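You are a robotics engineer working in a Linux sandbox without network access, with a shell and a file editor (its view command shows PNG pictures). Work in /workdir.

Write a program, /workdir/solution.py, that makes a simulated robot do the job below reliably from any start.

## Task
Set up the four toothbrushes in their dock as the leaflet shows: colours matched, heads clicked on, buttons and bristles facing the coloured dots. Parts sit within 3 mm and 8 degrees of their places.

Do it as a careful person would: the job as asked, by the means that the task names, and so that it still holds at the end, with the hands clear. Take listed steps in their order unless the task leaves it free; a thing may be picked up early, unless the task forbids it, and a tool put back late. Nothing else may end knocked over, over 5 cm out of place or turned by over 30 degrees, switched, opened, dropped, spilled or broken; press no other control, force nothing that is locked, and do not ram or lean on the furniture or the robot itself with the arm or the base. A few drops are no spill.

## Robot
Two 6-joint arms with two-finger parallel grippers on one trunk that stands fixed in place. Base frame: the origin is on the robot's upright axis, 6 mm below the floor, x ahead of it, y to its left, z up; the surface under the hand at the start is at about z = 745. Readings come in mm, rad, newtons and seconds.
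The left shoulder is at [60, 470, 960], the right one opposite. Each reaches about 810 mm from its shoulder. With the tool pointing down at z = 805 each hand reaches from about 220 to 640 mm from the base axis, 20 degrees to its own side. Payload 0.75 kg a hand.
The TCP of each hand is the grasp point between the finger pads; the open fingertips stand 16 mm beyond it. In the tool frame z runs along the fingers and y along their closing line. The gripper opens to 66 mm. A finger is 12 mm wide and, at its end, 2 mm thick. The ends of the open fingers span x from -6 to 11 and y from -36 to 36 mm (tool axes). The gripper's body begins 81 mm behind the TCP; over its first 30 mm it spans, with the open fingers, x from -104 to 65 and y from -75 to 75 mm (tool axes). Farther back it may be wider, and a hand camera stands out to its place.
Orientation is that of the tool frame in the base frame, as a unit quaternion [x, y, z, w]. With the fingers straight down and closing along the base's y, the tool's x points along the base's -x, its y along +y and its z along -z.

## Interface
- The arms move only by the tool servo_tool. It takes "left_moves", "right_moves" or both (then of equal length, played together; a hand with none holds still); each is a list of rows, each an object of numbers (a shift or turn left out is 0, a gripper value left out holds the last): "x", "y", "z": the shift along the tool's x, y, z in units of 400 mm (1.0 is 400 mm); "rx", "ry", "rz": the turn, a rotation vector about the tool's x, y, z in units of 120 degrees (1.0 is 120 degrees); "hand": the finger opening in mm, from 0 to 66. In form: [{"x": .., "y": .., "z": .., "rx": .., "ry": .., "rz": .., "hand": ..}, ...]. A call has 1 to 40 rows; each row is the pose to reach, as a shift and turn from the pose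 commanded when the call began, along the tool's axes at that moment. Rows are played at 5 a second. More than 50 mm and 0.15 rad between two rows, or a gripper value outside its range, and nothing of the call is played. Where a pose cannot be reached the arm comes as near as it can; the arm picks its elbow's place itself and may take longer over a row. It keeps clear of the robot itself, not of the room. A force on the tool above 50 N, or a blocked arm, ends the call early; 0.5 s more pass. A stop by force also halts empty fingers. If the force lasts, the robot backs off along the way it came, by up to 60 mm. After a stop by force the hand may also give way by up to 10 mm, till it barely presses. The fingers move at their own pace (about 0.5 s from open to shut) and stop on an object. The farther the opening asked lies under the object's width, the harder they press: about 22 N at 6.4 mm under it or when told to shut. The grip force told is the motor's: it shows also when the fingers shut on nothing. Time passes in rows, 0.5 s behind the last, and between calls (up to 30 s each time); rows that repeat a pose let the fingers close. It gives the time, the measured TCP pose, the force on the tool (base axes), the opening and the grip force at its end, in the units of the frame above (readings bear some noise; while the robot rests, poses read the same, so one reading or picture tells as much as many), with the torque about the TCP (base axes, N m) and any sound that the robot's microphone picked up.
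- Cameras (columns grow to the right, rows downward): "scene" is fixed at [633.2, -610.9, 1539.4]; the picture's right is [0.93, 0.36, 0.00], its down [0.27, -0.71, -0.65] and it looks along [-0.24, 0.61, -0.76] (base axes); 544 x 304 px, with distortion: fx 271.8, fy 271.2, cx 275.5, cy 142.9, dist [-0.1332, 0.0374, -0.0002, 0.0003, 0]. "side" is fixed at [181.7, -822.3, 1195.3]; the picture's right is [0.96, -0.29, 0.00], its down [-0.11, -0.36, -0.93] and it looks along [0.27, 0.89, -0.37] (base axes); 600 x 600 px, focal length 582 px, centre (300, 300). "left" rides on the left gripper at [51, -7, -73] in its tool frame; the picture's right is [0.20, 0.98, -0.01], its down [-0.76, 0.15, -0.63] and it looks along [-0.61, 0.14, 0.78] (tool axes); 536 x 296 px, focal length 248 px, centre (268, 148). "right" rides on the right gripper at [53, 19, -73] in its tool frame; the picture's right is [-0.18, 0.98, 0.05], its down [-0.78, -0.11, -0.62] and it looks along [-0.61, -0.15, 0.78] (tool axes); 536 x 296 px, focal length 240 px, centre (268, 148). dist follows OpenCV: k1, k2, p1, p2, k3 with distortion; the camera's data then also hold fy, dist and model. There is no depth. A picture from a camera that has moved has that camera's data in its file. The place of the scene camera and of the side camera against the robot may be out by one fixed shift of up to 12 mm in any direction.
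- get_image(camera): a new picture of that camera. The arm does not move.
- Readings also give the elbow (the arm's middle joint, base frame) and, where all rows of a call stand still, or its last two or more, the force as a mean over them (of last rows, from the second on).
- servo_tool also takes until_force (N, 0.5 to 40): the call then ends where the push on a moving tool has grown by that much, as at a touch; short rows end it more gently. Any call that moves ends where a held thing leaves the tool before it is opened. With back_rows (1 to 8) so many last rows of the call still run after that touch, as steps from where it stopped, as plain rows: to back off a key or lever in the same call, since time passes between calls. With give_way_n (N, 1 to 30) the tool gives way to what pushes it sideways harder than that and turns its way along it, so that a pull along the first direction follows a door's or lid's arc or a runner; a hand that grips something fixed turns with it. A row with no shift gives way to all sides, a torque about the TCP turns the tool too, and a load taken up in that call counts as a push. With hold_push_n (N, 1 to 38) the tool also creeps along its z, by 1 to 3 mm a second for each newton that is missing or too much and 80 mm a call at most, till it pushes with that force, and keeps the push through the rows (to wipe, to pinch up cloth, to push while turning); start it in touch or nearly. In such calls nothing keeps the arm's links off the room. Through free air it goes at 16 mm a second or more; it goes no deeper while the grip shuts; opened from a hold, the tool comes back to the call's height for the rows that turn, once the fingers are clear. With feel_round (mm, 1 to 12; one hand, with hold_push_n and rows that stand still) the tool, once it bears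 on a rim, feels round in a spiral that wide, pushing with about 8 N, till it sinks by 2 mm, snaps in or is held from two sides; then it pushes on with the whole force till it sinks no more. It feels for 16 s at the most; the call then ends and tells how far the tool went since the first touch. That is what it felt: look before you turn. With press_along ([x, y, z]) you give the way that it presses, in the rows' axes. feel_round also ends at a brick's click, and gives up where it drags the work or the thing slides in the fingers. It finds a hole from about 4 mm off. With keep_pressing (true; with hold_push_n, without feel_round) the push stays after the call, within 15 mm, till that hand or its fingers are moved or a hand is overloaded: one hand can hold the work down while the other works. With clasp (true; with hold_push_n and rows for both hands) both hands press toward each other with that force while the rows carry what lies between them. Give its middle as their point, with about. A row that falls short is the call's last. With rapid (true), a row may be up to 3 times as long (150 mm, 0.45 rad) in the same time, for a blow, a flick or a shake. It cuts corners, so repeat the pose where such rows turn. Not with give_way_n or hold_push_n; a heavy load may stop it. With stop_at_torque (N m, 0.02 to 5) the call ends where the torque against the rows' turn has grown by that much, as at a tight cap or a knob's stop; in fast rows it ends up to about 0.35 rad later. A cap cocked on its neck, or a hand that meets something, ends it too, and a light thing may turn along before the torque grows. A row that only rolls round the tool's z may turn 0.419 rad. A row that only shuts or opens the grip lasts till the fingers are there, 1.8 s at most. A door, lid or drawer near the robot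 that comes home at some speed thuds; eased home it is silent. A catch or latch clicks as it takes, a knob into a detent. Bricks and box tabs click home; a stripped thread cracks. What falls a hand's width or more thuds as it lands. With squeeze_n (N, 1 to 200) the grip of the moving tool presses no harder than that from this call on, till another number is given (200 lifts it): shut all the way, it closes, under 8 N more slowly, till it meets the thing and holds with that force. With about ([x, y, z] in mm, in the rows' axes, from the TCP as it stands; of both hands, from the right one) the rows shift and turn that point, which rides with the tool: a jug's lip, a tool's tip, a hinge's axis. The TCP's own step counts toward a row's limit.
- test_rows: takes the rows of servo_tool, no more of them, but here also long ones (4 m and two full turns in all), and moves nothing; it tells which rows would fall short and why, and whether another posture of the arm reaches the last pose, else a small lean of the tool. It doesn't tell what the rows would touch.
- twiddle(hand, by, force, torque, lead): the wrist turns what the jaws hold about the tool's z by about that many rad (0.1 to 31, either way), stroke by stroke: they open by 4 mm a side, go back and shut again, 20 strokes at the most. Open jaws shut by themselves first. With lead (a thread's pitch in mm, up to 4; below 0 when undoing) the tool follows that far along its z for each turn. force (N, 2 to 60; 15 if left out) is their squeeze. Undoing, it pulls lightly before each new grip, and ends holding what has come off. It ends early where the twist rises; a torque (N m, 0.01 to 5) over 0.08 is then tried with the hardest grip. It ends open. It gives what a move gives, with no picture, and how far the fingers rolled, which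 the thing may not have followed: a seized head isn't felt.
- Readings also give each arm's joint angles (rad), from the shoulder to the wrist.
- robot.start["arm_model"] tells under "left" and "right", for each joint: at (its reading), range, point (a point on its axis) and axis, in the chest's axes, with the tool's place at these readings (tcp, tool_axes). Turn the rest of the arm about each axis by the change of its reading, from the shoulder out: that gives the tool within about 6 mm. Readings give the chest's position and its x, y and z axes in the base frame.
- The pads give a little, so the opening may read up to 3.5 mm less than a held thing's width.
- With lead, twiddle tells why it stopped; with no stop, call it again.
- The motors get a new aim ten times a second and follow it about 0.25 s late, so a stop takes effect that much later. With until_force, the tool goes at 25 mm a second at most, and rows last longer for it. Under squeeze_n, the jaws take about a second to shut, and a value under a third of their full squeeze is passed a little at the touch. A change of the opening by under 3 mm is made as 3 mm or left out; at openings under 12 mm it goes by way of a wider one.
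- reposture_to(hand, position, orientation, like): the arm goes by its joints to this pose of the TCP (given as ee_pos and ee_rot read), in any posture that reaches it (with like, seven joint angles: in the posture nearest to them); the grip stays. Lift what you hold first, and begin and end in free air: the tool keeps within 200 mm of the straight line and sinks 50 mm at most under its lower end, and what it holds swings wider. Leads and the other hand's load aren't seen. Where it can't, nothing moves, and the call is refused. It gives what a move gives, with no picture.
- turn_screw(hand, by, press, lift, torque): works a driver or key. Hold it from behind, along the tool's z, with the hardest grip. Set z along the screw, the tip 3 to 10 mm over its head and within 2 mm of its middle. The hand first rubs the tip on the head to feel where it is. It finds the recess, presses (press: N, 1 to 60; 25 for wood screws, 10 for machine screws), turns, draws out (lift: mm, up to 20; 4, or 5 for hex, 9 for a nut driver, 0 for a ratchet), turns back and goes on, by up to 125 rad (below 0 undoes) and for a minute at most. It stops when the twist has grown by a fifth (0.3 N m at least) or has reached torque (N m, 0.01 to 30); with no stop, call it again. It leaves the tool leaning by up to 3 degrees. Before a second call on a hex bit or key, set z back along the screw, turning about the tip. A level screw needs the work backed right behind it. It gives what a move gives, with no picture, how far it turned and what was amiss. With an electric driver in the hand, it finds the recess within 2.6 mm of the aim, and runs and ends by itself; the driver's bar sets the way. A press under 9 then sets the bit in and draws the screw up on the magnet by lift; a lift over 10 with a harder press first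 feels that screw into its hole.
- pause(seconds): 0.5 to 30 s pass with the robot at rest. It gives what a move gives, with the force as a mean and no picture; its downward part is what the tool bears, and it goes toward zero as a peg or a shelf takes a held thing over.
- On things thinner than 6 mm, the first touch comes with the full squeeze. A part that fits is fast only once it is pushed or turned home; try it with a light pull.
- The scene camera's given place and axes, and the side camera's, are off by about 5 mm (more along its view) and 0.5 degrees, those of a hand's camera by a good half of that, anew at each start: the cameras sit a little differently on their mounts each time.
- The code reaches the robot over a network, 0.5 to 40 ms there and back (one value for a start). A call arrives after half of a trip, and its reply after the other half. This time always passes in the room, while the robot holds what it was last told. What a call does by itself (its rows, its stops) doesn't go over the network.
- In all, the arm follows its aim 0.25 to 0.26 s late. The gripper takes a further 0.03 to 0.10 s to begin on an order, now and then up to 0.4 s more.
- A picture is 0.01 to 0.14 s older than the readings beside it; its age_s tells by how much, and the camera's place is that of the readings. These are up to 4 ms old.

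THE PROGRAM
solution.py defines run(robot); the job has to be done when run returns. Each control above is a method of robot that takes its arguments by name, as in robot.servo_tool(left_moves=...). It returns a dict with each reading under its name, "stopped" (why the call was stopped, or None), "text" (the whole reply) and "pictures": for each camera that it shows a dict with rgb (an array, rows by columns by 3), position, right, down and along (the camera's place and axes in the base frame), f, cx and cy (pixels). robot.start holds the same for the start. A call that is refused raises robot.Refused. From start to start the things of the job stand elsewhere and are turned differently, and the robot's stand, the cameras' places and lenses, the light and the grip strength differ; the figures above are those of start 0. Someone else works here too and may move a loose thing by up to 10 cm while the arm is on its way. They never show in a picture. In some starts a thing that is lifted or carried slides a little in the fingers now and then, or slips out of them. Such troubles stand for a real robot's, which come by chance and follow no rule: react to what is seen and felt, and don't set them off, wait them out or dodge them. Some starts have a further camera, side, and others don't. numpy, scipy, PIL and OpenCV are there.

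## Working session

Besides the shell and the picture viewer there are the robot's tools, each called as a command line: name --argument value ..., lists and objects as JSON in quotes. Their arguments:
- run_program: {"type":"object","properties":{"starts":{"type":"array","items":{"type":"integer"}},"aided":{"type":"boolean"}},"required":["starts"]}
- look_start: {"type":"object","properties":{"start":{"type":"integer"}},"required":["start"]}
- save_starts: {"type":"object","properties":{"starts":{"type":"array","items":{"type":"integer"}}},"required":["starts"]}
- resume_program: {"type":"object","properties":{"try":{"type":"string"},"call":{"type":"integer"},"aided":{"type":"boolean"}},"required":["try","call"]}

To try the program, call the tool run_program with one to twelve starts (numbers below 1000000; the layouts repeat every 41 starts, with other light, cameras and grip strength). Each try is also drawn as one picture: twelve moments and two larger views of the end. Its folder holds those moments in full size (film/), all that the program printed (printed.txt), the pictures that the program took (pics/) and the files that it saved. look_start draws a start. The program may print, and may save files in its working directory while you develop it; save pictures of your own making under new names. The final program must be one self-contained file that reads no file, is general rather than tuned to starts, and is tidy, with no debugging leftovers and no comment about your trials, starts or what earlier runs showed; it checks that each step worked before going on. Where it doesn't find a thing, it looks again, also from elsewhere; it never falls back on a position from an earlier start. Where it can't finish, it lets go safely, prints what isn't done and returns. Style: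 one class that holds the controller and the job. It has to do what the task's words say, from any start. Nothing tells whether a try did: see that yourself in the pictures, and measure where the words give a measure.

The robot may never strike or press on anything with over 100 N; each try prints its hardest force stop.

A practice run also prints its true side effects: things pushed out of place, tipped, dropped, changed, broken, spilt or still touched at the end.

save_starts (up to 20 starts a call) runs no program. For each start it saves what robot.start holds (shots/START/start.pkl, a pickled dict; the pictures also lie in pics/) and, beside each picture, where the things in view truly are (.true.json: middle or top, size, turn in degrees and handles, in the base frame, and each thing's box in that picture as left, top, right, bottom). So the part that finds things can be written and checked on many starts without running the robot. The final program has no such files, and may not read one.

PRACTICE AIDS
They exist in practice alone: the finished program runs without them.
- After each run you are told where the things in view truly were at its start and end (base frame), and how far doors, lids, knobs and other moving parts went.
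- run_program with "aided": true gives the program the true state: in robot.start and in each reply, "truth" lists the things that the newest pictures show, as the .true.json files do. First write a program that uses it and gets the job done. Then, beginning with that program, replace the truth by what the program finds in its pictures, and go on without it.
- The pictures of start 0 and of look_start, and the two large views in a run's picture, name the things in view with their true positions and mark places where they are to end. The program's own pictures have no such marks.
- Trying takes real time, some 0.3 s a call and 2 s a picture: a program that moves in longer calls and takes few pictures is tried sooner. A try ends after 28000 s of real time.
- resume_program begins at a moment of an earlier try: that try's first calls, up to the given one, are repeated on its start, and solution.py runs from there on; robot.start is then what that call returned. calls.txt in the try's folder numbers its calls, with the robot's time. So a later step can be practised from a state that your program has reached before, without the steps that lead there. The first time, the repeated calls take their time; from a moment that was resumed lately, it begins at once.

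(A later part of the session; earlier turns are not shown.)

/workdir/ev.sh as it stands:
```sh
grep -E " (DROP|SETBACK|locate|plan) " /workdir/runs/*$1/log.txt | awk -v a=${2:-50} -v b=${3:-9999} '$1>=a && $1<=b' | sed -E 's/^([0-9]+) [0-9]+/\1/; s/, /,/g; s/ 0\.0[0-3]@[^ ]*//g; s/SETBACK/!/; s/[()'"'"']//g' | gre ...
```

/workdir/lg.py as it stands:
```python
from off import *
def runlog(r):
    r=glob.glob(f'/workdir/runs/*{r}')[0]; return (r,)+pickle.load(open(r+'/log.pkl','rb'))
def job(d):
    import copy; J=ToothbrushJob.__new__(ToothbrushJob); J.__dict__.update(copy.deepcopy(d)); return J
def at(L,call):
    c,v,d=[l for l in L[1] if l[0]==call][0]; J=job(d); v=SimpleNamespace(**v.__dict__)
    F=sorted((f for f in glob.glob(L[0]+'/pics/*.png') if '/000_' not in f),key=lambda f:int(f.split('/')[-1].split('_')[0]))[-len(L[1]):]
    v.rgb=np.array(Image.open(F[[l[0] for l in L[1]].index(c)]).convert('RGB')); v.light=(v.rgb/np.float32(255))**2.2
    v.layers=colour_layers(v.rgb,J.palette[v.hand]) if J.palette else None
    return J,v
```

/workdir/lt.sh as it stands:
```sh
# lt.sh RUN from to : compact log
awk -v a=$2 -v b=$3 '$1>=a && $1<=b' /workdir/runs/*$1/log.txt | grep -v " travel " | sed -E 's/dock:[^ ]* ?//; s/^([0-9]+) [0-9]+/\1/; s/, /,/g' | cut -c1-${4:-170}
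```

```bash
cd /workdir && cat src/p2.py
```

```text
class Setback(Exception):
    """A step didn't work out."""


class ToothbrushJob:
    def __init__(self, robot):
        self.robot = robot
        self.reading = robot.start
        self.things = []
        self.dock = self.add_thing("dock")
        self.dock.order = []
        self.handles = [self.add_thing("handle", colour) for colour in range(4)]
        self.rings = [self.add_thing("ring", colour) for colour in range(4)]
        self.heads = [self.add_thing("head", BLUE) for _ in range(4)]
        spare = np.zeros(6 * len(self.things))
        self.state = np.r_[0 * ARM_DOUBT, 0 * ARM_DOUBT, 742.0, 1.0, spare]
        self.doubt = np.diag(np.r_[ARM_DOUBT, ARM_DOUBT, 8.0, 0.06, spare] ** 2)
        self.palette = {}
        self.scenery = self.board = np.zeros((0, 4))
        self.spots = np.zeros((0, 3))
        self.command = {}
        self.trim = {hand: np.zeros((2, 6)) for hand in SIDE}
        self.reaching = dict.fromkeys(SIDE, False)
        self.snap_heard = False
        self.surveys = 0
        self.random = np.random.default_rng(0)

    def add_thing(self, kind, colour=None):
        first = FIRST_THING + 6 * len(self.things)
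        name = f"{COLOUR_NAMES[colour]} {kind}" if kind in ("handle", "ring") else kind
        self.things.append(SimpleNamespace(slot=slice(first, first + 6), kind=kind, colour=colour, name=name,
                                           parent=None, rest=None, aim=None, brought_to=None, clicked=False,
                                           checked=False, misses=0, searches=0, tries=0, snags=0))
        return self.things[-1]

    # ---- What is known: poses as functions of the filter's state (or of a batch of states) ----

    @property
    def size(self):
        return self.state[SIZE]

    def read_pose(self, hand):
        return twist([*self.reading[hand + "_ee_pos"], *Rotation.from_quat(self.reading[hand + "_ee_rot"]).as_rotvec()])

    def joints(self, hand):
        """The joint readings, refined by the finer reading of the tool's place."""
        q = np.delete(self.reading[hand + "_joint angles"], 2)
        places = links(hand, q + np.vstack([np.zeros(6), 1e-5 * np.eye(6)]))[-1][:, :3, 3] + SHOULDER[hand]
        rates = (places[1:] - places[0]) / 1e-5
        return q + rates @ np.linalg.solve(rates.T @ rates + 1e4 * np.eye(3), self.reading[hand + "_ee_pos"] - places[0])

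    def opening(self, hand):
        return self.reading[hand + "_gripper_width"]

    def shoulder(self, hand, state):
        x, y, z = SHOULDER[hand]
        return shift(x, y, z - state[..., TABLE]) @ twist(state[..., ARM_SLOT[hand] + 6:ARM_SLOT[hand] + 12])

    def tool(self, hand, q=None, state=None):
        """Where the tool truly is when the joints read q."""
        state = self.state if state is None else state
        q = self.joints(hand) if q is None else q
        return self.shoulder(hand, state) @ links(hand, q + state[..., ARM_SLOT[hand]:ARM_SLOT[hand] + 6])[-1]

    def joints_for(self, hand, pose):
        """What the joints must read for the tool to be truly at a pose."""
        zeros = self.state[ARM_SLOT[hand]:ARM_SLOT[hand] + 6]
        return solve_arm(hand, inv(self.shoulder(hand, self.state)) @ pose) - zeros

    def camera(self, view, state=None):
        state = self.state if state is None else state
        error = twist(state[..., ARM_SLOT[view.hand] + 12:ARM_SLOT[view.hand] + 18])
        return self.tool(view.hand, view.q, state) @ view.mount @ error

    def pose(self, thing, state=None):
        """A thing's pose; it rides on its parent, which is a hand, another thing or nothing."""
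        state = self.state if state is None else state
        if thing is None:
            return np.eye(4)
        if isinstance(thing, str):
            return self.tool(thing, state=state)
        return self.pose(thing.parent, state) @ thing.rest @ twist(state[..., thing.slot])

    def assume(self, thing, parent, rest, doubt):
        """Starts a thing's estimate afresh."""
        thing.parent, thing.rest = parent, rest
        self.state[thing.slot] = 0
        self.doubt[thing.slot] = self.doubt[:, thing.slot] = 0
        self.doubt[thing.slot, thing.slot] = doubt

    def known(self):
        return [thing for thing in self.things if thing.rest is not None]

    def turn_doubt(self, thing):
        """How many degrees a part may be turned about its axis from where it is thought to be."""
        return np.sqrt(abs(self.doubt[thing.slot, thing.slot][5, 5])) / DEG

    def fallen(self, thing):
        return lean_of(self.pose(thing)) > 0.4

    def forget(self, thing):
        for other in self.things:
            if other.parent is thing:
                self.forget(other)
        thing.parent = thing.rest = None

    def nudged_states(self):
        """The state, followed by copies with one number each raised by 1e-5."""
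        return self.state + np.vstack([0 * self.state, 1e-5 * np.eye(len(self.state))])

    def absorb(self, sight):
        """Updates the filter with a measurement in information form."""
        pull = sight.pull - sight.weight @ sight.rates @ (self.state - sight.state)
        link = self.doubt @ sight.rates.T
        gain = link @ inv(np.eye(len(pull)) + sight.weight @ sight.rates @ link)
        self.state = self.state + gain @ pull
        self.doubt = self.doubt - gain @ sight.weight @ link.T
        self.doubt = (self.doubt + self.doubt.T) / 2

    # ---- Following things in pictures ----

    def snap(self, hand):
        picture = self.robot.get_image(camera=hand)["pictures"][hand]
        place = np.eye(4)
        place[:3] = np.transpose([picture[key] for key in ("right", "down", "along", "position")])
        q, rgb = self.joints(hand), np.ascontiguousarray(picture["rgb"], np.uint8)
        mount = inv(shift(*SHOULDER[hand]) @ links(hand, q)[-1]) @ twist(untwist(place))
        return SimpleNamespace(hand=hand, q=q, mount=mount, opening=self.opening(hand), rgb=rgb,
                               other_q=self.joints(OTHER[hand]), other_opening=self.opening(OTHER[hand]),
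                               light=(rgb / np.float32(255)) ** 2.2, focal=picture["f"],
                               centre=np.array([picture["cx"], picture["cy"]]) - 0.5,
                               layers=colour_layers(rgb, self.palette[hand]) if hand in self.palette else None)

    def hidden_by_things(self, eye, points, own=None):
        table = (0, 0, self.state[TABLE])
        hidden = crosses(PLATFORM, eye + table, points + table, 10)
        for thing in self.known():
            local = carry(inv(self.pose(thing)), np.vstack([eye, points])) / self.size
            rays = local[0] - local[1:]
            rays /= norm(rays, axis=1, keepdims=True)
            to_middle = (0, 0, HEIGHT[thing.kind] / 2) - local[1:]
            nearest = (to_middle * rays).sum(1)
            half = np.sqrt(np.maximum(EXTENT[thing.kind] ** 2 - (to_middle ** 2).sum(1) + nearest ** 2, 0))
            near = (half > 0) & (nearest + half > 0)
            if near.any():
                start, end = np.maximum(nearest - half, 0)[near, None], (nearest + half)[near, None]
                steps = start + (end - start) * np.linspace(0, 1, 40) ** (2 if thing is own else 1.3)
                spots = local[1:][near, None] + steps[..., None] * rays[near, None]
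                hidden[near] |= within(thing.kind, spots, -0.5 if thing is own else 1.0).any(1)
        return hidden

    def hidden_by_hand(self, hand, q, opening, eye, points, grow, whole=False):
        local = carry(inv(self.tool(hand, q)), np.vstack([eye, points]))
        return np.any([crosses(body, local[0], local[1:], grow) for body in fingers(opening) + HAND_BODY * whole], 0)

    def hidden_by_hands(self, view, points):
        eye = self.camera(view)[:3, 3]
        return (self.hidden_by_hand(view.hand, view.q, view.opening, eye, points, 0.8)
                | self.hidden_by_hand(OTHER[view.hand], view.other_q, view.other_opening, eye, points, 2.5, True))

    def seen_outline(self, view, thing, relative):
        """The part of a thing's outline that a picture should show if it has this pose in the camera's frame."""
        rows = outline(thing, inv(relative)[:3, 3])
        points = carry(relative, rows[:, :3])
        rows = rows[in_frame(view, project(view, points)) & (points[:, 2] > 25)]
        if thing.kind == "fingers" or not len(rows):
            return rows
        points = carry(self.pose(thing), self.size * np.vstack([inv(relative)[:3, 3], rows[:, :3]]))
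        hidden = self.hidden_by_things(points[0], points[1:], thing)
        hidden |= self.hidden_by_hands(view, carry(self.camera(view), self.size * carry(relative, rows[:, :3])))
        return rows[~hidden]

    @staticmethod
    def draw_rows(view, rows, relative):
        """Pixels, outward normals and the pixels' rates of change with the thing's pose."""
        pixels = project(view, carry(relative @ NUDGES, rows[:, :3]))
        along, outward = (project(view, carry(relative, rows[:, :3] + 1e-3 * rows[:, i:i + 3])) - pixels[0]
                          for i in (3, 6))
        normals = along[:, ::-1] * (1, -1) / (norm(along, axis=1, keepdims=True) + 1e-12)
        normals *= np.where((normals * outward).sum(1, keepdims=True) < 0, -1, 1)
        return pixels[0], normals, np.moveaxis(pixels[1:] - pixels[0], 0, -1) / 1e-5

    def search(self, view, rows, relative, doubt):
        """The change of pose, within the doubt, that best puts the right colours inside the outline."""
        rows = rows[rows[:, 9] != PLAIN]
        rows = rows[::1 + len(rows) // 110]
        if len(rows) < 8:
            return np.zeros(6)
        pixels, normals, rates = self.draw_rows(view, rows, relative)
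        colours = rows[:, 9].astype(int)
        root = np.linalg.cholesky(doubt)
        _, spread, ways = np.linalg.svd(np.einsum("ni,nij->nj", normals, rates) @ root / np.sqrt(len(rows)), False)
        best, span = np.zeros(6), np.full(6, 3.2)
        while (span * spread).max() > 1.5:
            step = 1.0
            while np.prod(2 * np.round(span * spread / step) + 1) > 4000:
                step *= 1.15
            counts = np.round(span * spread / step).astype(int)
            axes = [np.linspace(-1, 1, 2 * n + 1) * s * (n > 0) for n, s in zip(counts, span)]
            tries = best + np.stack(np.meshgrid(*axes), -1).reshape(-1, 6)
            moved = pixels + np.tensordot(tries @ ways @ root.T, rates, (1, 2))
            inner, outer = (lookup(view.layers, moved + side * (0.5 + step) * normals, colours).mean(1) / 255
                            for side in (-1, 1))
            best = tries[np.argmax(inner - outer - 0.006 * (tries ** 2).sum(1))]
            span = span / np.maximum(counts, 1.2)
        return root @ ways.T @ best

    def measure(self, view, thing, slack=0.0):
        """Fits a thing's outline to a picture. Gives None where too little of it is in view."""
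        states = self.nudged_states()
        if thing.kind == "fingers":
            relatives = inv(self.camera(view, states)) @ self.tool(view.hand, view.q, states)
        else:
            relatives = inv(self.camera(view, states)) @ self.pose(thing, states)
            relatives[:, :3, 3] /= states[:, SIZE, None]
        relative = relatives[0]
        rows = self.seen_outline(view, thing, relative)
        if len(rows) < 20:
            return None
        state_rates = untwist(inv(relative) @ relatives[1:]).T / 1e-5
        middle = rows[:, :3].mean(0)
        ray = inv(relative)[:3, 3] - middle
        floor = spread_about(middle, 0.05 + 0.0008 * norm(ray), 0.1 if thing.kind == "dock" else (0.4, 0.4, 1.2))
        floor[:3, :3] += np.outer(ray, ray) * (0.001 + 0.0006 * norm(ray) / rows[:, :3].std(0).max()) ** 2
        floor[:3, :3] += np.outer(ray, ray) * (0.05 if thing.parent == view.hand else 0) ** 2
        doubt = state_rates @ self.doubt @ state_rates.T + floor + slack
        starts = [np.zeros(6), self.search(view, rows, relative, doubt)]
        sights = [self.fit_edges(view, thing, relative, doubt, start) for start in starts[:1 + starts[1].any()]]
        sight = max(filter(None, sights), key=lambda sight: sight.fit + 0.2 * sight.contrast, default=None)
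        if sight:
            if thing.kind == "handle" and not sight.front_seen:
                floor[5, 5] += 1
            soften = inv(np.eye(6) + sight.weight @ floor)
            sight.weight, sight.pull = soften @ sight.weight, soften @ sight.pull
            sight.rates, sight.state = state_rates, self.state.copy()
        return sight

    def fit_edges(self, view, thing, relative, doubt, change):
        """Refines a change of pose till the outline lies on the picture's edges, and judges the match."""
        swell = 0.0
        for i, reach in enumerate((3.5, 2.5, 2, 1.5, 1.5)):
            if i in (0, 3):
                rows = self.seen_outline(view, thing, relative @ twist(change))
                if len(rows) < 20:
                    return None
            pixels, normals, rates = self.draw_rows(view, rows, relative @ twist(change))
            rates = np.einsum("ni,nij->nj", normals, rates)
            gaps, found = find_edges(view, pixels, normals, reach)
            wanted, gaps = gaps + rates @ change, gaps - swell
            for _ in range(3):
                trust = found / (1 + (4 * gaps / reach) ** 2) / EDGE_NOISE ** 2
                share = trust / (trust.sum() + EDGE_SWELL ** -2)
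                weighted = (rates - share @ rates).T * trust
                weight, pull = weighted @ rates, weighted @ wanted
                change = np.linalg.solve(weight + inv(doubt), pull)
                swell = share @ (wanted - rates @ change)
                gaps = wanted - rates @ change - swell
        coloured = rows[:, 9] < (WHITE if (rows[:, 9] < WHITE).sum() > 8 else PLAIN)
        inner, outer = (lookup(view.layers, pixels + side * normals, rows[:, 9].astype(int))[coloured].sum()
                        / (255 * max(coloured.sum(), 1)) for side in (-1.2, 2.5))
        matched, eye = found & (abs(gaps) < 0.6), inv(relative)[:3, 3] - (0, 0, BUTTON_Z)
        on_panel = (abs(rows[:, :3] - (0, PANEL_Y, np.mean(PANEL_Z))) < (6, 3, 30)).all(1)
        fit, large = matched.mean(), len(rows) > 35 and np.ptp(pixels, axis=0).max() > 35
        return SimpleNamespace(weight=weight, pull=pull, change=change, edge_rates=rates, fit=fit, contrast=inner - outer,
                               merit=(fit - 0.3) * (min(inner, 0.6) - outer), gone=fit < 0.6 and inner - outer < 0.05,
                               front_seen=matched[on_panel].sum() > 24 and -eye[1] > 0.52 * norm(eye),
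                               pixels=pixels, gaps=gaps, found=found, rows=rows, normals=normals, relative=relative @ twist(change),  # DEV
                               good=bool(fit > 0.5 and inner - outer > 0.15 or large and fit > 0.7))

    # ---- Finding things ----

    def learn_colours(self, views, rows):
        """Takes each camera's colours from the dock's dots and from the table."""
        for hand in SIDE:
            own = [row.dots for row in rows if row.view.hand == hand]
            white = np.median([dot.white for dots in own for dot in dots.values()], axis=0)
            hues = [max((dots[colour].hue for dots in own), key=norm) for colour in range(4)]
            wood = np.median([chroma(view.rgb[:150:4, 180:360:4]) for view in views if view.hand == hand], (0, 1, 2))
            self.palette[hand] = np.vstack([white + hues, white, wood])
        for view in views:
            view.layers = colour_layers(view.rgb, self.palette[view.hand])
        self.dock.order = list(rows[0].dots)

    def find_dock(self, views):
        """Finds the dock by its dots, and learns the errors of both arms from it."""
        rows = [row for view in views for row in find_dot_rows(view, self.camera(view), self.dock.order)]
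        groups = [[row for row in rows if norm(row.pose[:2, 3] - seed.pose[:2, 3]) < 60 and list(row.dots) == list(seed.dots)]
                  for seed in rows]
        rows = max(groups, key=len, default=[])
        if not self.palette and {row.view.hand for row in rows} == set(SIDE):
            self.learn_colours(views, rows)
        if not (self.palette and rows):
            return
        self.assume(self.dock, None, rows[0].pose, standing(60, 20))
        start = self.state.copy(), self.doubt.copy()

        def restart(sights):
            self.state, self.doubt = start[0].copy(), start[1].copy()
            for sight in sights:
                self.absorb(sight)

        def good_sights(thing):
            for view in views:
                sight = self.measure(view, thing or own_fingers(view))
                if sight and sight.good:
                    yield sight

        for _ in range(3):
            restart([self.measure_dots(row) for row in rows])
        for thing in (None, self.dock):
            for sight in good_sights(thing):
                self.absorb(sight)
        restart([*good_sights(None), *good_sights(self.dock)])

    def measure_dots(self, row):
        states = self.nudged_states()
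        dots = states[:, SIZE, None, None] * [((place - 1.5) * PITCH, DOT_Y, DOCK_TOP) for place in range(4)]
        pixels = project(row.view, carry(inv(self.camera(row.view, states)) @ self.pose(self.dock, states), dots))
        pixels = pixels.reshape(-1, 8)
        seen = np.ravel([row.dots[colour].pixel for colour in self.dock.order])
        return SimpleNamespace(rates=(pixels[1:] - pixels[0]).T / 1e-5, weight=np.eye(8) / 4,
                               pull=(seen - pixels[0]) / 4, state=self.state.copy())
```

```bash
cd /workdir && cat f3.py; python3 f3.py 023_start176 "head" 488 493 494 496 497
```

```text
from lg import *
L=runlog(sys.argv[1]); ims=[]
for c in map(int,sys.argv[3:]):
    J,v=at(L,c); t=[t for t in J.things if t.name==sys.argv[2]][0] if not sys.argv[2].isdigit() else J.things[int(sys.argv[2])]
    s=J.measure(v,t); im=np.zeros((296,296,3),np.uint8)
    if s:
        e=inv(s.relative)[:3,3]-(0,0,85); print(c,s.good,s.gone,s.front_seen,round(s.fit,2),round(s.contrast,2),len(s.rows),s.change*[1,1,1,57,57,57],'frontal',round(-e[1]/norm(e),2),round(norm(e))); o=overlay(v,s,size=294); im[:o.shape[0],:o.shape[1]]=o
    ims.append(np.hstack([v.rgb[::-1,::-1],im]))
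save('a',grid(ims,1))
```

```bash
cd /workdir && sed -i "s/t=\[t for t in J.things if t.name==sys.argv\[2\]\]\[0\] if not/t=(J.held('left') or J.held('right')) if sys.argv[2]=='held' else [t for t in J.things if t.name==sys.argv[2]][0] if not/" f3.py && python3 f3.py 023_start176 held 488 493 494 496 497
```

```text
488 True False False 0.87 0.24 92 [ 0.09 -0.23 -0.07  0.55 -0.    0.07] frontal -0.97 65
493 True False False 0.83 0.17 94 [ 0.06 -0.28 -0.54  0.07  0.15  1.46] frontal -0.98 65
494 False False False 1.0 0.12 33 [-2.78 -0.01  0.53 -0.2   0.08 -0.08] frontal -0.18 260
496 True False False 0.73 0.02 91 [ 0.57 -1.36 -0.18 -1.34 -0.27  0.64] frontal -0.9 71
497 True False False 0.7 0.71 33 [ 1.88 -1.05 -0.32 -0.41  0.05 -0.23] frontal -0.18 265
```

View /workdir/tmp/a.png

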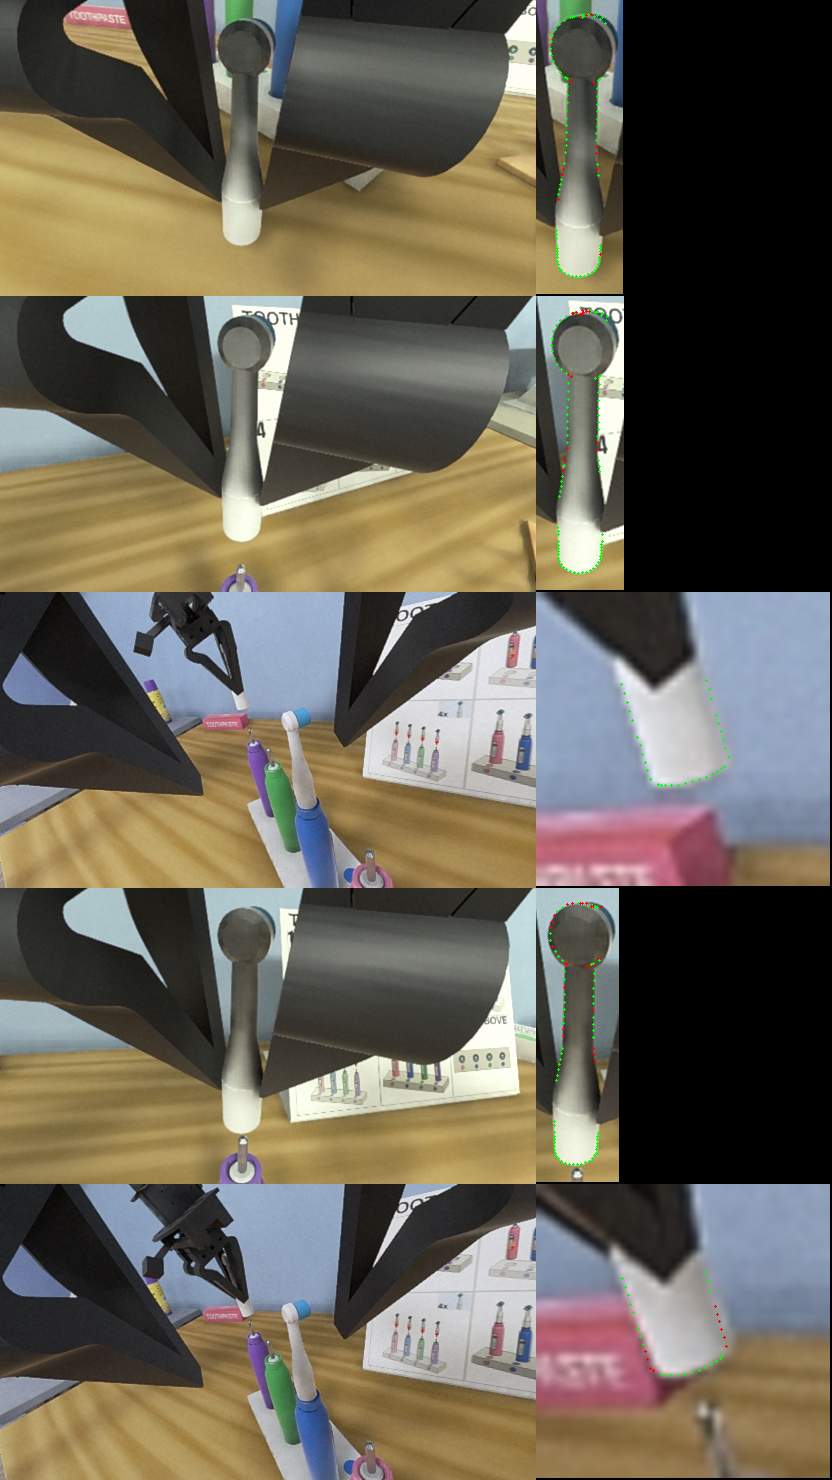

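```bash
cd /workdir && for r in runs/019_* runs/020_* runs/023_*; do grep -A1 " slack " $r/log.txt | grep -v "^--" | sed -E 's/dock:[^ ]* ?//; s/^([0-9]+) [0-9]+/\1/' | awk -v r=${r#runs/} '/ slack /{s=$0; if (p) print r, p; p=s; next} {if (p) {n=split($0,a,"|"); print r, p, "|", a[n]; p=""}}' | grep -v "slack dock" | cut -c1-150; done | head -70
```

```text
019_start0 345 slack pink ring 0.71 0.88 [-3.8,-2.7,0.0,-2.6,2.7,0.1] |  pink ring:[0.9,-0.9,-0.2]t3/1
019_start2 308 slack blue ring 0.50 0.77 [-1.2,-0.2,-1.3,0.9,-6.6,-0.0] |  blue ring:[3.1,2.6,-0.0]t6/0
019_start4 127 slack green handle 0.50 0.64 [1.7,3.6,-17.8,1.4,-0.9,3.9] |  green handle:[0.5,-1.3,1.2]y-5t2/0
019_start5 232 slack pink ring 0.70 0.82 [3.7,2.7,0.4,1.8,-3.4,-0.1] |  pink ring:[-3.3,9.5,1.2]t4/1
019_start5 275 slack pink ring 0.72 0.82 [0.1,3.9,0.3,3.9,-0.8,0.3] |  pink ring:[-2.3,7.1,1.2]t4/0
019_start5 492 slack head 0.50 0.83 [0.1,0.4,-0.5,0.1,-0.2,-14.4] |  head:[-0.0,4.6,0.9]y1t0/0
020_start31 111 slack green handle 0.73 0.86 [-3.7,2.3,0.4,0.9,1.6,0.0] |  green handle:[4.2,-9.7,0.7]y-2t0/1
020_start31 248 slack purple ring 0.69 0.92 [3.3,0.7,-3.2,0.8,-1.2,-0.0] |  purple ring:[3.1,-10.2,-1.1]t13/12
020_start31 251 slack purple ring 0.50 1.00 [1.8,-1.8,2.9,-3.3,1.1,0.0] |  purple ring:[3.9,-9.3,0.5]t13/12
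020_start31 365 slack blue ring 0.50 0.82 [-1.6,3.5,0.5,2.1,1.4,-1.3] |  blue ring:[2.6,-7.5,0.2]t3/0
020_start31 443 slack pink ring 0.72 0.87 [1.2,-3.5,0.4,-3.1,-1.2,0.9] |  pink ring:[4.2,-6.4,0.3]t3/1
023_start176 494 slack head 0.50 0.77 [4.2,0.4,-1.1,2.5,-5.2,-11.7] |  head:[3.8,-7.0,-0.6]y-13t5/0
023_start176 497 slack head 0.50 0.79 [0.7,-1.6,-0.1,-4.3,-1.7,-3.7] |  head:[3.0,-5.9,-1.3]y-14t5/6
023_start176 636 slack head 0.56 0.72 [-0.3,0.7,-0.3,0.1,-0.1,-0.6] |  head:[0.8,-4.2,-0.2]y-1t0/0
023_start219 269 slack blue handle 0.50 0.94 [-1.8,-1.7,-0.1,-0.1,-0.1,1.5] |  blue handle:[-0.1,4.1,0.4]y0t0/0
023_start219 491 slack purple handle 0.74 0.95 [-1.6,2.7,-0.6,-0.0,-0.1,11.5] |  purple handle:[0.8,4.9,0.3]y-10t0/0
023_start219 600 slack pink ring 0.71 0.92 [1.0,-1.3,-0.8,-4.5,-3.4,0.0] |  pink ring:[2.8,5.1,0.3]t5/1
023_start473 250 slack green ring 0.50 0.96 [-0.0,-0.0,-3.5,0.2,0.5,-0.0] |  green ring:[-0.4,1.7,-1.6]t1/1
023_start557 440 slack head 0.52 0.63 [-0.6,-0.9,0.5,-0.5,0.2,3.8] |  head:[-0.4,5.2,0.8]y5t1/3
023_start557 446 slack head 0.50 0.78 [0.1,-0.2,-0.4,-2.8,-0.4,-3.4] |  head:[-1.7,4.5,0.3]y1t3/3
```

```bash
cd /workdir && t() { awk -v a=$2 -v b=$3 '$1>=a && $1<=b' runs/$1/log.txt | grep -E " (looked|slack|entry) " | sed -E 's/^([0-9]+) [0-9]+/\1/' | cut -c1-170; }; t 020_start31 428 450; t 019_start5 218 240; t 023_start219 586 606; python3 f3.py 020_start31 held 437 442 443
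```

```text
434 looked r pink ring 0.84/0.47/45 | dock:[4.8,-8.1,0.5]y-0t0/0 pink ring:[1.0,-4.5,0.6]t0/1
443 slack pink ring 0.72 0.87 [1.2,-3.5,0.4,-3.1,-1.2,0.9]
443 looked rl pink ring 0.84/0.54/50; pink ring 0.97/0.57/37 | dock:[4.8,-8.1,0.5]y-0t0/0 pink ring:[4.2,-6.4,0.3]t3/1
446 looked rl pink ring 0.86/0.65/51; pink ring 0.90/0.61/40 | dock:[4.9,-8.1,0.5]y-0t0/0 pink ring:[4.7,-6.3,0.2]t0/2
223 looked l pink ring 0.83/0.64/46 | dock:[-1.0,5.7,1.2]y1t0/0 pink ring:[0.0,3.8,1.7]t0/0
228 looked lr pink ring 0.77/0.65/47; pink ring 1.00/0.71/29 | dock:[-1.0,5.7,1.2]y1t0/0 pink ring:[-1.3,6.5,0.7]t1/1
232 slack pink ring 0.70 0.82 [3.7,2.7,0.4,1.8,-3.4,-0.1]
232 looked lr pink ring 0.84/0.61/49 | dock:[-1.0,5.7,1.2]y1t0/0 pink ring:[-3.3,9.5,1.2]t4/1
238 entry pink ring [-0.4,0.0,11.4,-0.0,0.1,-0.3]
588 looked r pink ring 0.90/0.40/41 | dock:[1.3,5.3,0.2]y0t0/0 pink ring:[2.2,5.8,0.4]t0/0
595 looked rl pink ring 0.90/0.24/41; pink ring 0.95/0.66/22 | dock:[1.3,5.3,0.3]y0t0/0 pink ring:[2.7,6.0,0.3]t0/1
600 slack pink ring 0.71 0.92 [1.0,-1.3,-0.8,-4.5,-3.4,0.0]
600 looked rl pink ring 0.80/0.29/45; pink ring 0.88/0.82/32 | dock:[1.3,5.3,0.4]y0t0/0 pink ring:[2.8,5.1,0.3]t5/1
606 entry pink ring [-0.5,-0.3,12.9,-0.6,-0.1,0.2]Traceback (most recent call last):
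  File "/workdir/f3.py", line 4, in <module>
    J,v=at(L,c); t=(J.held('left') or J.held('right')) if sys.argv[2]=='held' else [t for t in J.things if t.name==sys.argv[2]][0] if not sys.argv[2].isdigit() else J.things[int(sys.argv[2])]
        ~~^^^^^
  File "/workdir/lg.py", line 7, in at
    c,v,d=[l for l in L[1] if l[0]==call][0]; J=job(d); v=SimpleNamespace(**v.__dict__)
          ~~~~~~~~~~~~~~~~~~~~~~~~~~~~~~~^^^
IndexError: list index out of range
```

View /workdir/tmp/a.png

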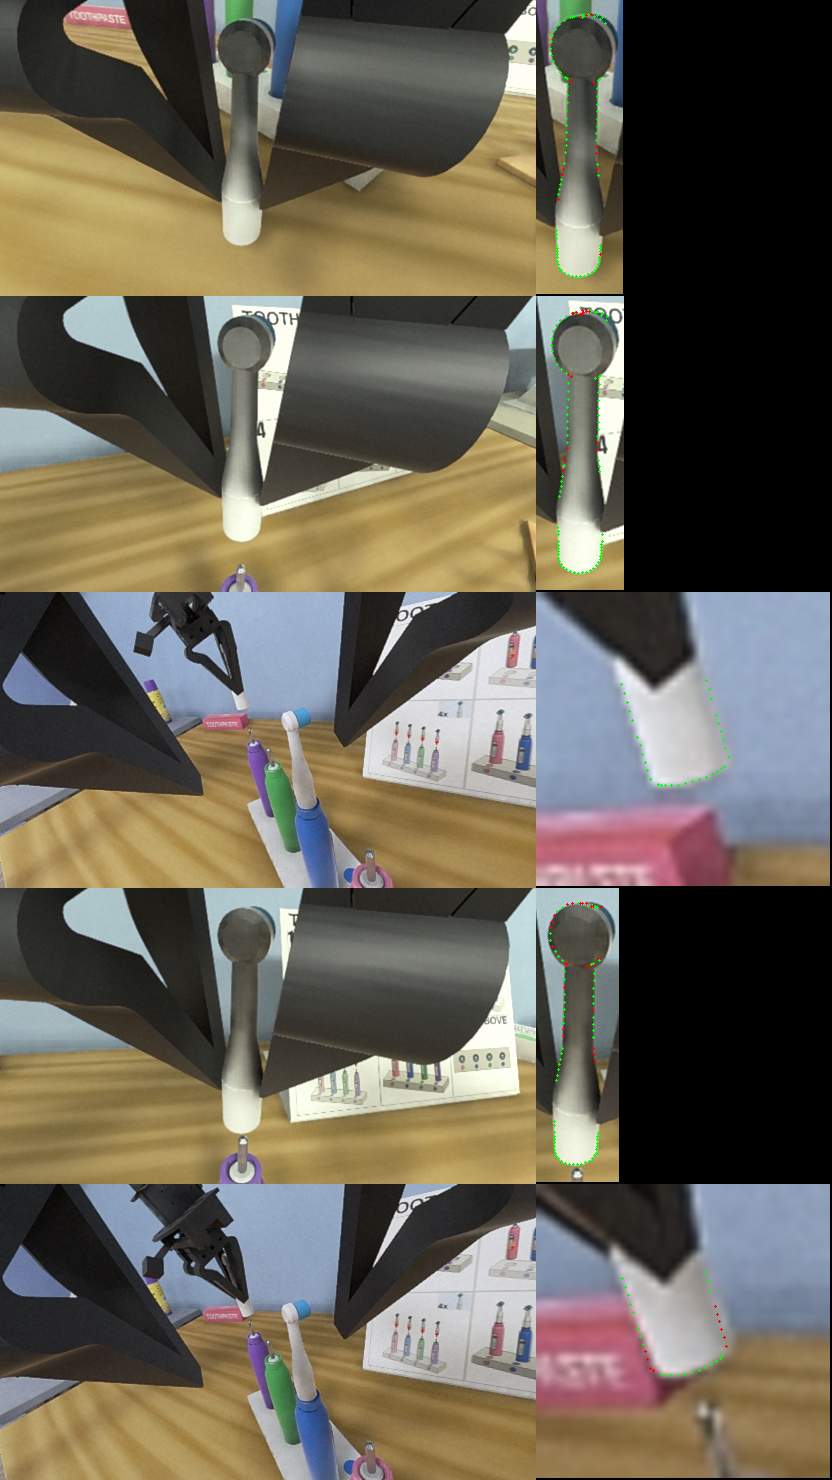

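```bash
cd /workdir && cat > g10.py <<'E'
from lg import *
L=runlog(sys.argv[1]); a,b=map(int,sys.argv[2:4]); h=sys.argv[4] if len(sys.argv)>4 else ''
for m in L[3]:
    if a<=m[0]<=b and m[1].startswith(h): print(m[0],m[1][0],'from',m[2].round(2),'goal',m[3].round(2),'miss',((m[3]-m[5])*1000).round(0))
E
python3 g10.py 023_start431 136 176 r; python3 g10.py 023_start515 104 120 r
```

```text
Traceback (most recent call last):
  File "/workdir/g10.py", line 4, in <module>
    if a<=m[0]<=b and m[1].startswith(h): print(m[0],m[1][0],'from',m[2].round(2),'goal',m[3].round(2),'miss',((m[3]-m[5])*1000).round(0))
          ~^^^
TypeError: 'int' object is not subscriptable
Traceback (most recent call last):
  File "/workdir/g10.py", line 4, in <module>
    if a<=m[0]<=b and m[1].startswith(h): print(m[0],m[1][0],'from',m[2].round(2),'goal',m[3].round(2),'miss',((m[3]-m[5])*1000).round(0))
          ~^^^
TypeError: 'int' object is not subscriptable
```

```bash
cd /workdir && cat lg.py; sed -i 's/for m in L\[3\]/for m in L[4]/' g10.py; python3 g10.py 023_start431 136 176 r; python3 g10.py 023_start515 104 120 r
```

```text
from off import *
def runlog(r):
    r=glob.glob(f'/workdir/runs/*{r}')[0]; return (r,)+pickle.load(open(r+'/log.pkl','rb'))
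def job(d):
    import copy; J=ToothbrushJob.__new__(ToothbrushJob); J.__dict__.update(copy.deepcopy(d)); return J
def at(L,call):
    c,v,d=[l for l in L[1] if l[0]==call][0]; J=job(d); v=SimpleNamespace(**v.__dict__)
    F=sorted((f for f in glob.glob(L[0]+'/pics/*.png') if '/000_' not in f),key=lambda f:int(f.split('/')[-1].split('_')[0]))[-len(L[1]):]
    v.rgb=np.array(Image.open(F[[l[0] for l in L[1]].index(c)]).convert('RGB')); v.light=(v.rgb/np.float32(255))**2.2
    v.layers=colour_layers(v.rgb,J.palette[v.hand]) if J.palette else None
    return J,v
137 r from [ 0.04 -0.43  1.92 -0.09  1.65  0.08] goal [ 0.59  0.13  1.62 -0.38  1.04  0.46] miss [ 3. -3.  6. -3. -8.  2.]
138 r from [ 0.59  0.13  1.62 -0.37  1.05  0.46] goal [ 1.14  0.69  1.33 -0.66  0.42  0.84] miss [ 1.  4. -2. -7. -4.  7.]
142 r from [ 1.14  0.69  1.33 -0.66  0.43  0.83] goal [ 1.35  0.51  1.56 -0.67  0.89  1.47] miss [ 216. -172.  226.  -19.  459.  638.]
152 r from [ 1.14  0.69  1.32 -0.66  0.42  0.84] goal [ 0.59  0.13  1.61 -0.38  1.04  0.46] miss [-549. -556.  297.  285.  618. -377.]
153 r from [ 1.14  0.69  1.32 -0.66  0.42  0.84] goal [ 0.04 -0.43  1.91 -0.09  1.66  0.08] miss [-1098. -1113.   593.   570.  1236.  -754.]
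155 r from [ 1.14  0.68  1.32 -0.66  0.42  0.83] goal [ 1.36  0.48  1.5  -0.64  0.97  1.42] miss [ -53. -744. 1005.  181.  484.  646.]
165 r from [ 1.41  1.22  0.5  -0.81  0.48  0.77] goal [ 1.42  0.84  1.13 -1.29  0.34  1.29] miss [   4. -386.  626. -452. -105.  512.]
166 r from [ 1.42  1.22  0.51 -0.84  0.45  0.78] goal [ 1.44  0.35  1.59 -1.25  0.37  1.25] miss [  22. -871. 1087. -411.  -82.  479.]
167 r from [ 1.42  1.23  0.5  -0.84  0.45  0.77] goal [ 1.44  0.29  1.45 -0.86  0.49  0.83] miss [  20. -936.  944.  -25.   37.   56.]
169 r from [ 1.42  1.23  0.5  -0.84  0.45  0.77] goal [ 0.73  0.4   1.21 -0.46  1.05  0.43] miss [-687. -833.  707.  371.  603. -344.]
170 r from [ 1.42  1.23  0.5  -0.84  0.45  0.77] goal [ 0.04 -0.43  1.91 -0.09  1.66  0.08] miss [ -905. -1007.    39.  -842.  1551.   787.]
175 r from [ 0.97  0.6   1.87  1.15  0.07 -1.11] goal [ 0.5   0.09  1.89  0.53  0.86 -0.51] miss [ 2.  1. -6. -1. -2.  1.]
176 r from [ 0.5   0.09  1.9   0.53  0.87 -0.52] goal [ 0.04 -0.43  1.91 -0.09  1.66  0.08] miss [-2. -0. -4.  1.  3. -2.]
105 r from [ 0.01 -0.42  1.91 -0.01  1.66  0.06] goal [ 0.62  0.11  1.63 -0.34  1.1   0.53] miss [-4. -3.  5.  2. -7.  0.]
106 r from [ 0.63  0.11  1.63 -0.34  1.1   0.53] goal [ 1.24  0.64  1.35 -0.68  0.53  1.  ] miss [  0.  -3.  11. -11.  -4.   9.]
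107 r from [ 1.24  0.65  1.34 -0.67  0.54  1.  ] goal [ 1.23  0.92  0.96 -0.56  0.62  0.87] miss [ 2.  3. -5. -2.  2.  4.]
114 r from [ 1.23  0.92  0.96 -0.55  0.62  0.85] goal [ 1.26  0.35  1.85 -1.01  0.4   1.39] miss [  18. -298.  480. -264. -120.  301.]
115 r from [ 1.24  0.65  1.37 -0.75  0.52  1.09] goal [ 0.51 -0.39  2.4   0.52  0.82 -1.04] miss [ -684. -1404.  1723.  1000.     3. -1762.]
116 r from [ 1.2   1.02  0.68 -0.48  0.82  0.72] goal [ 0.62  0.28  1.99  0.65  0.57 -1.14] miss [ -578.  -742.  1306.  1134.  -251. -1857.]
```

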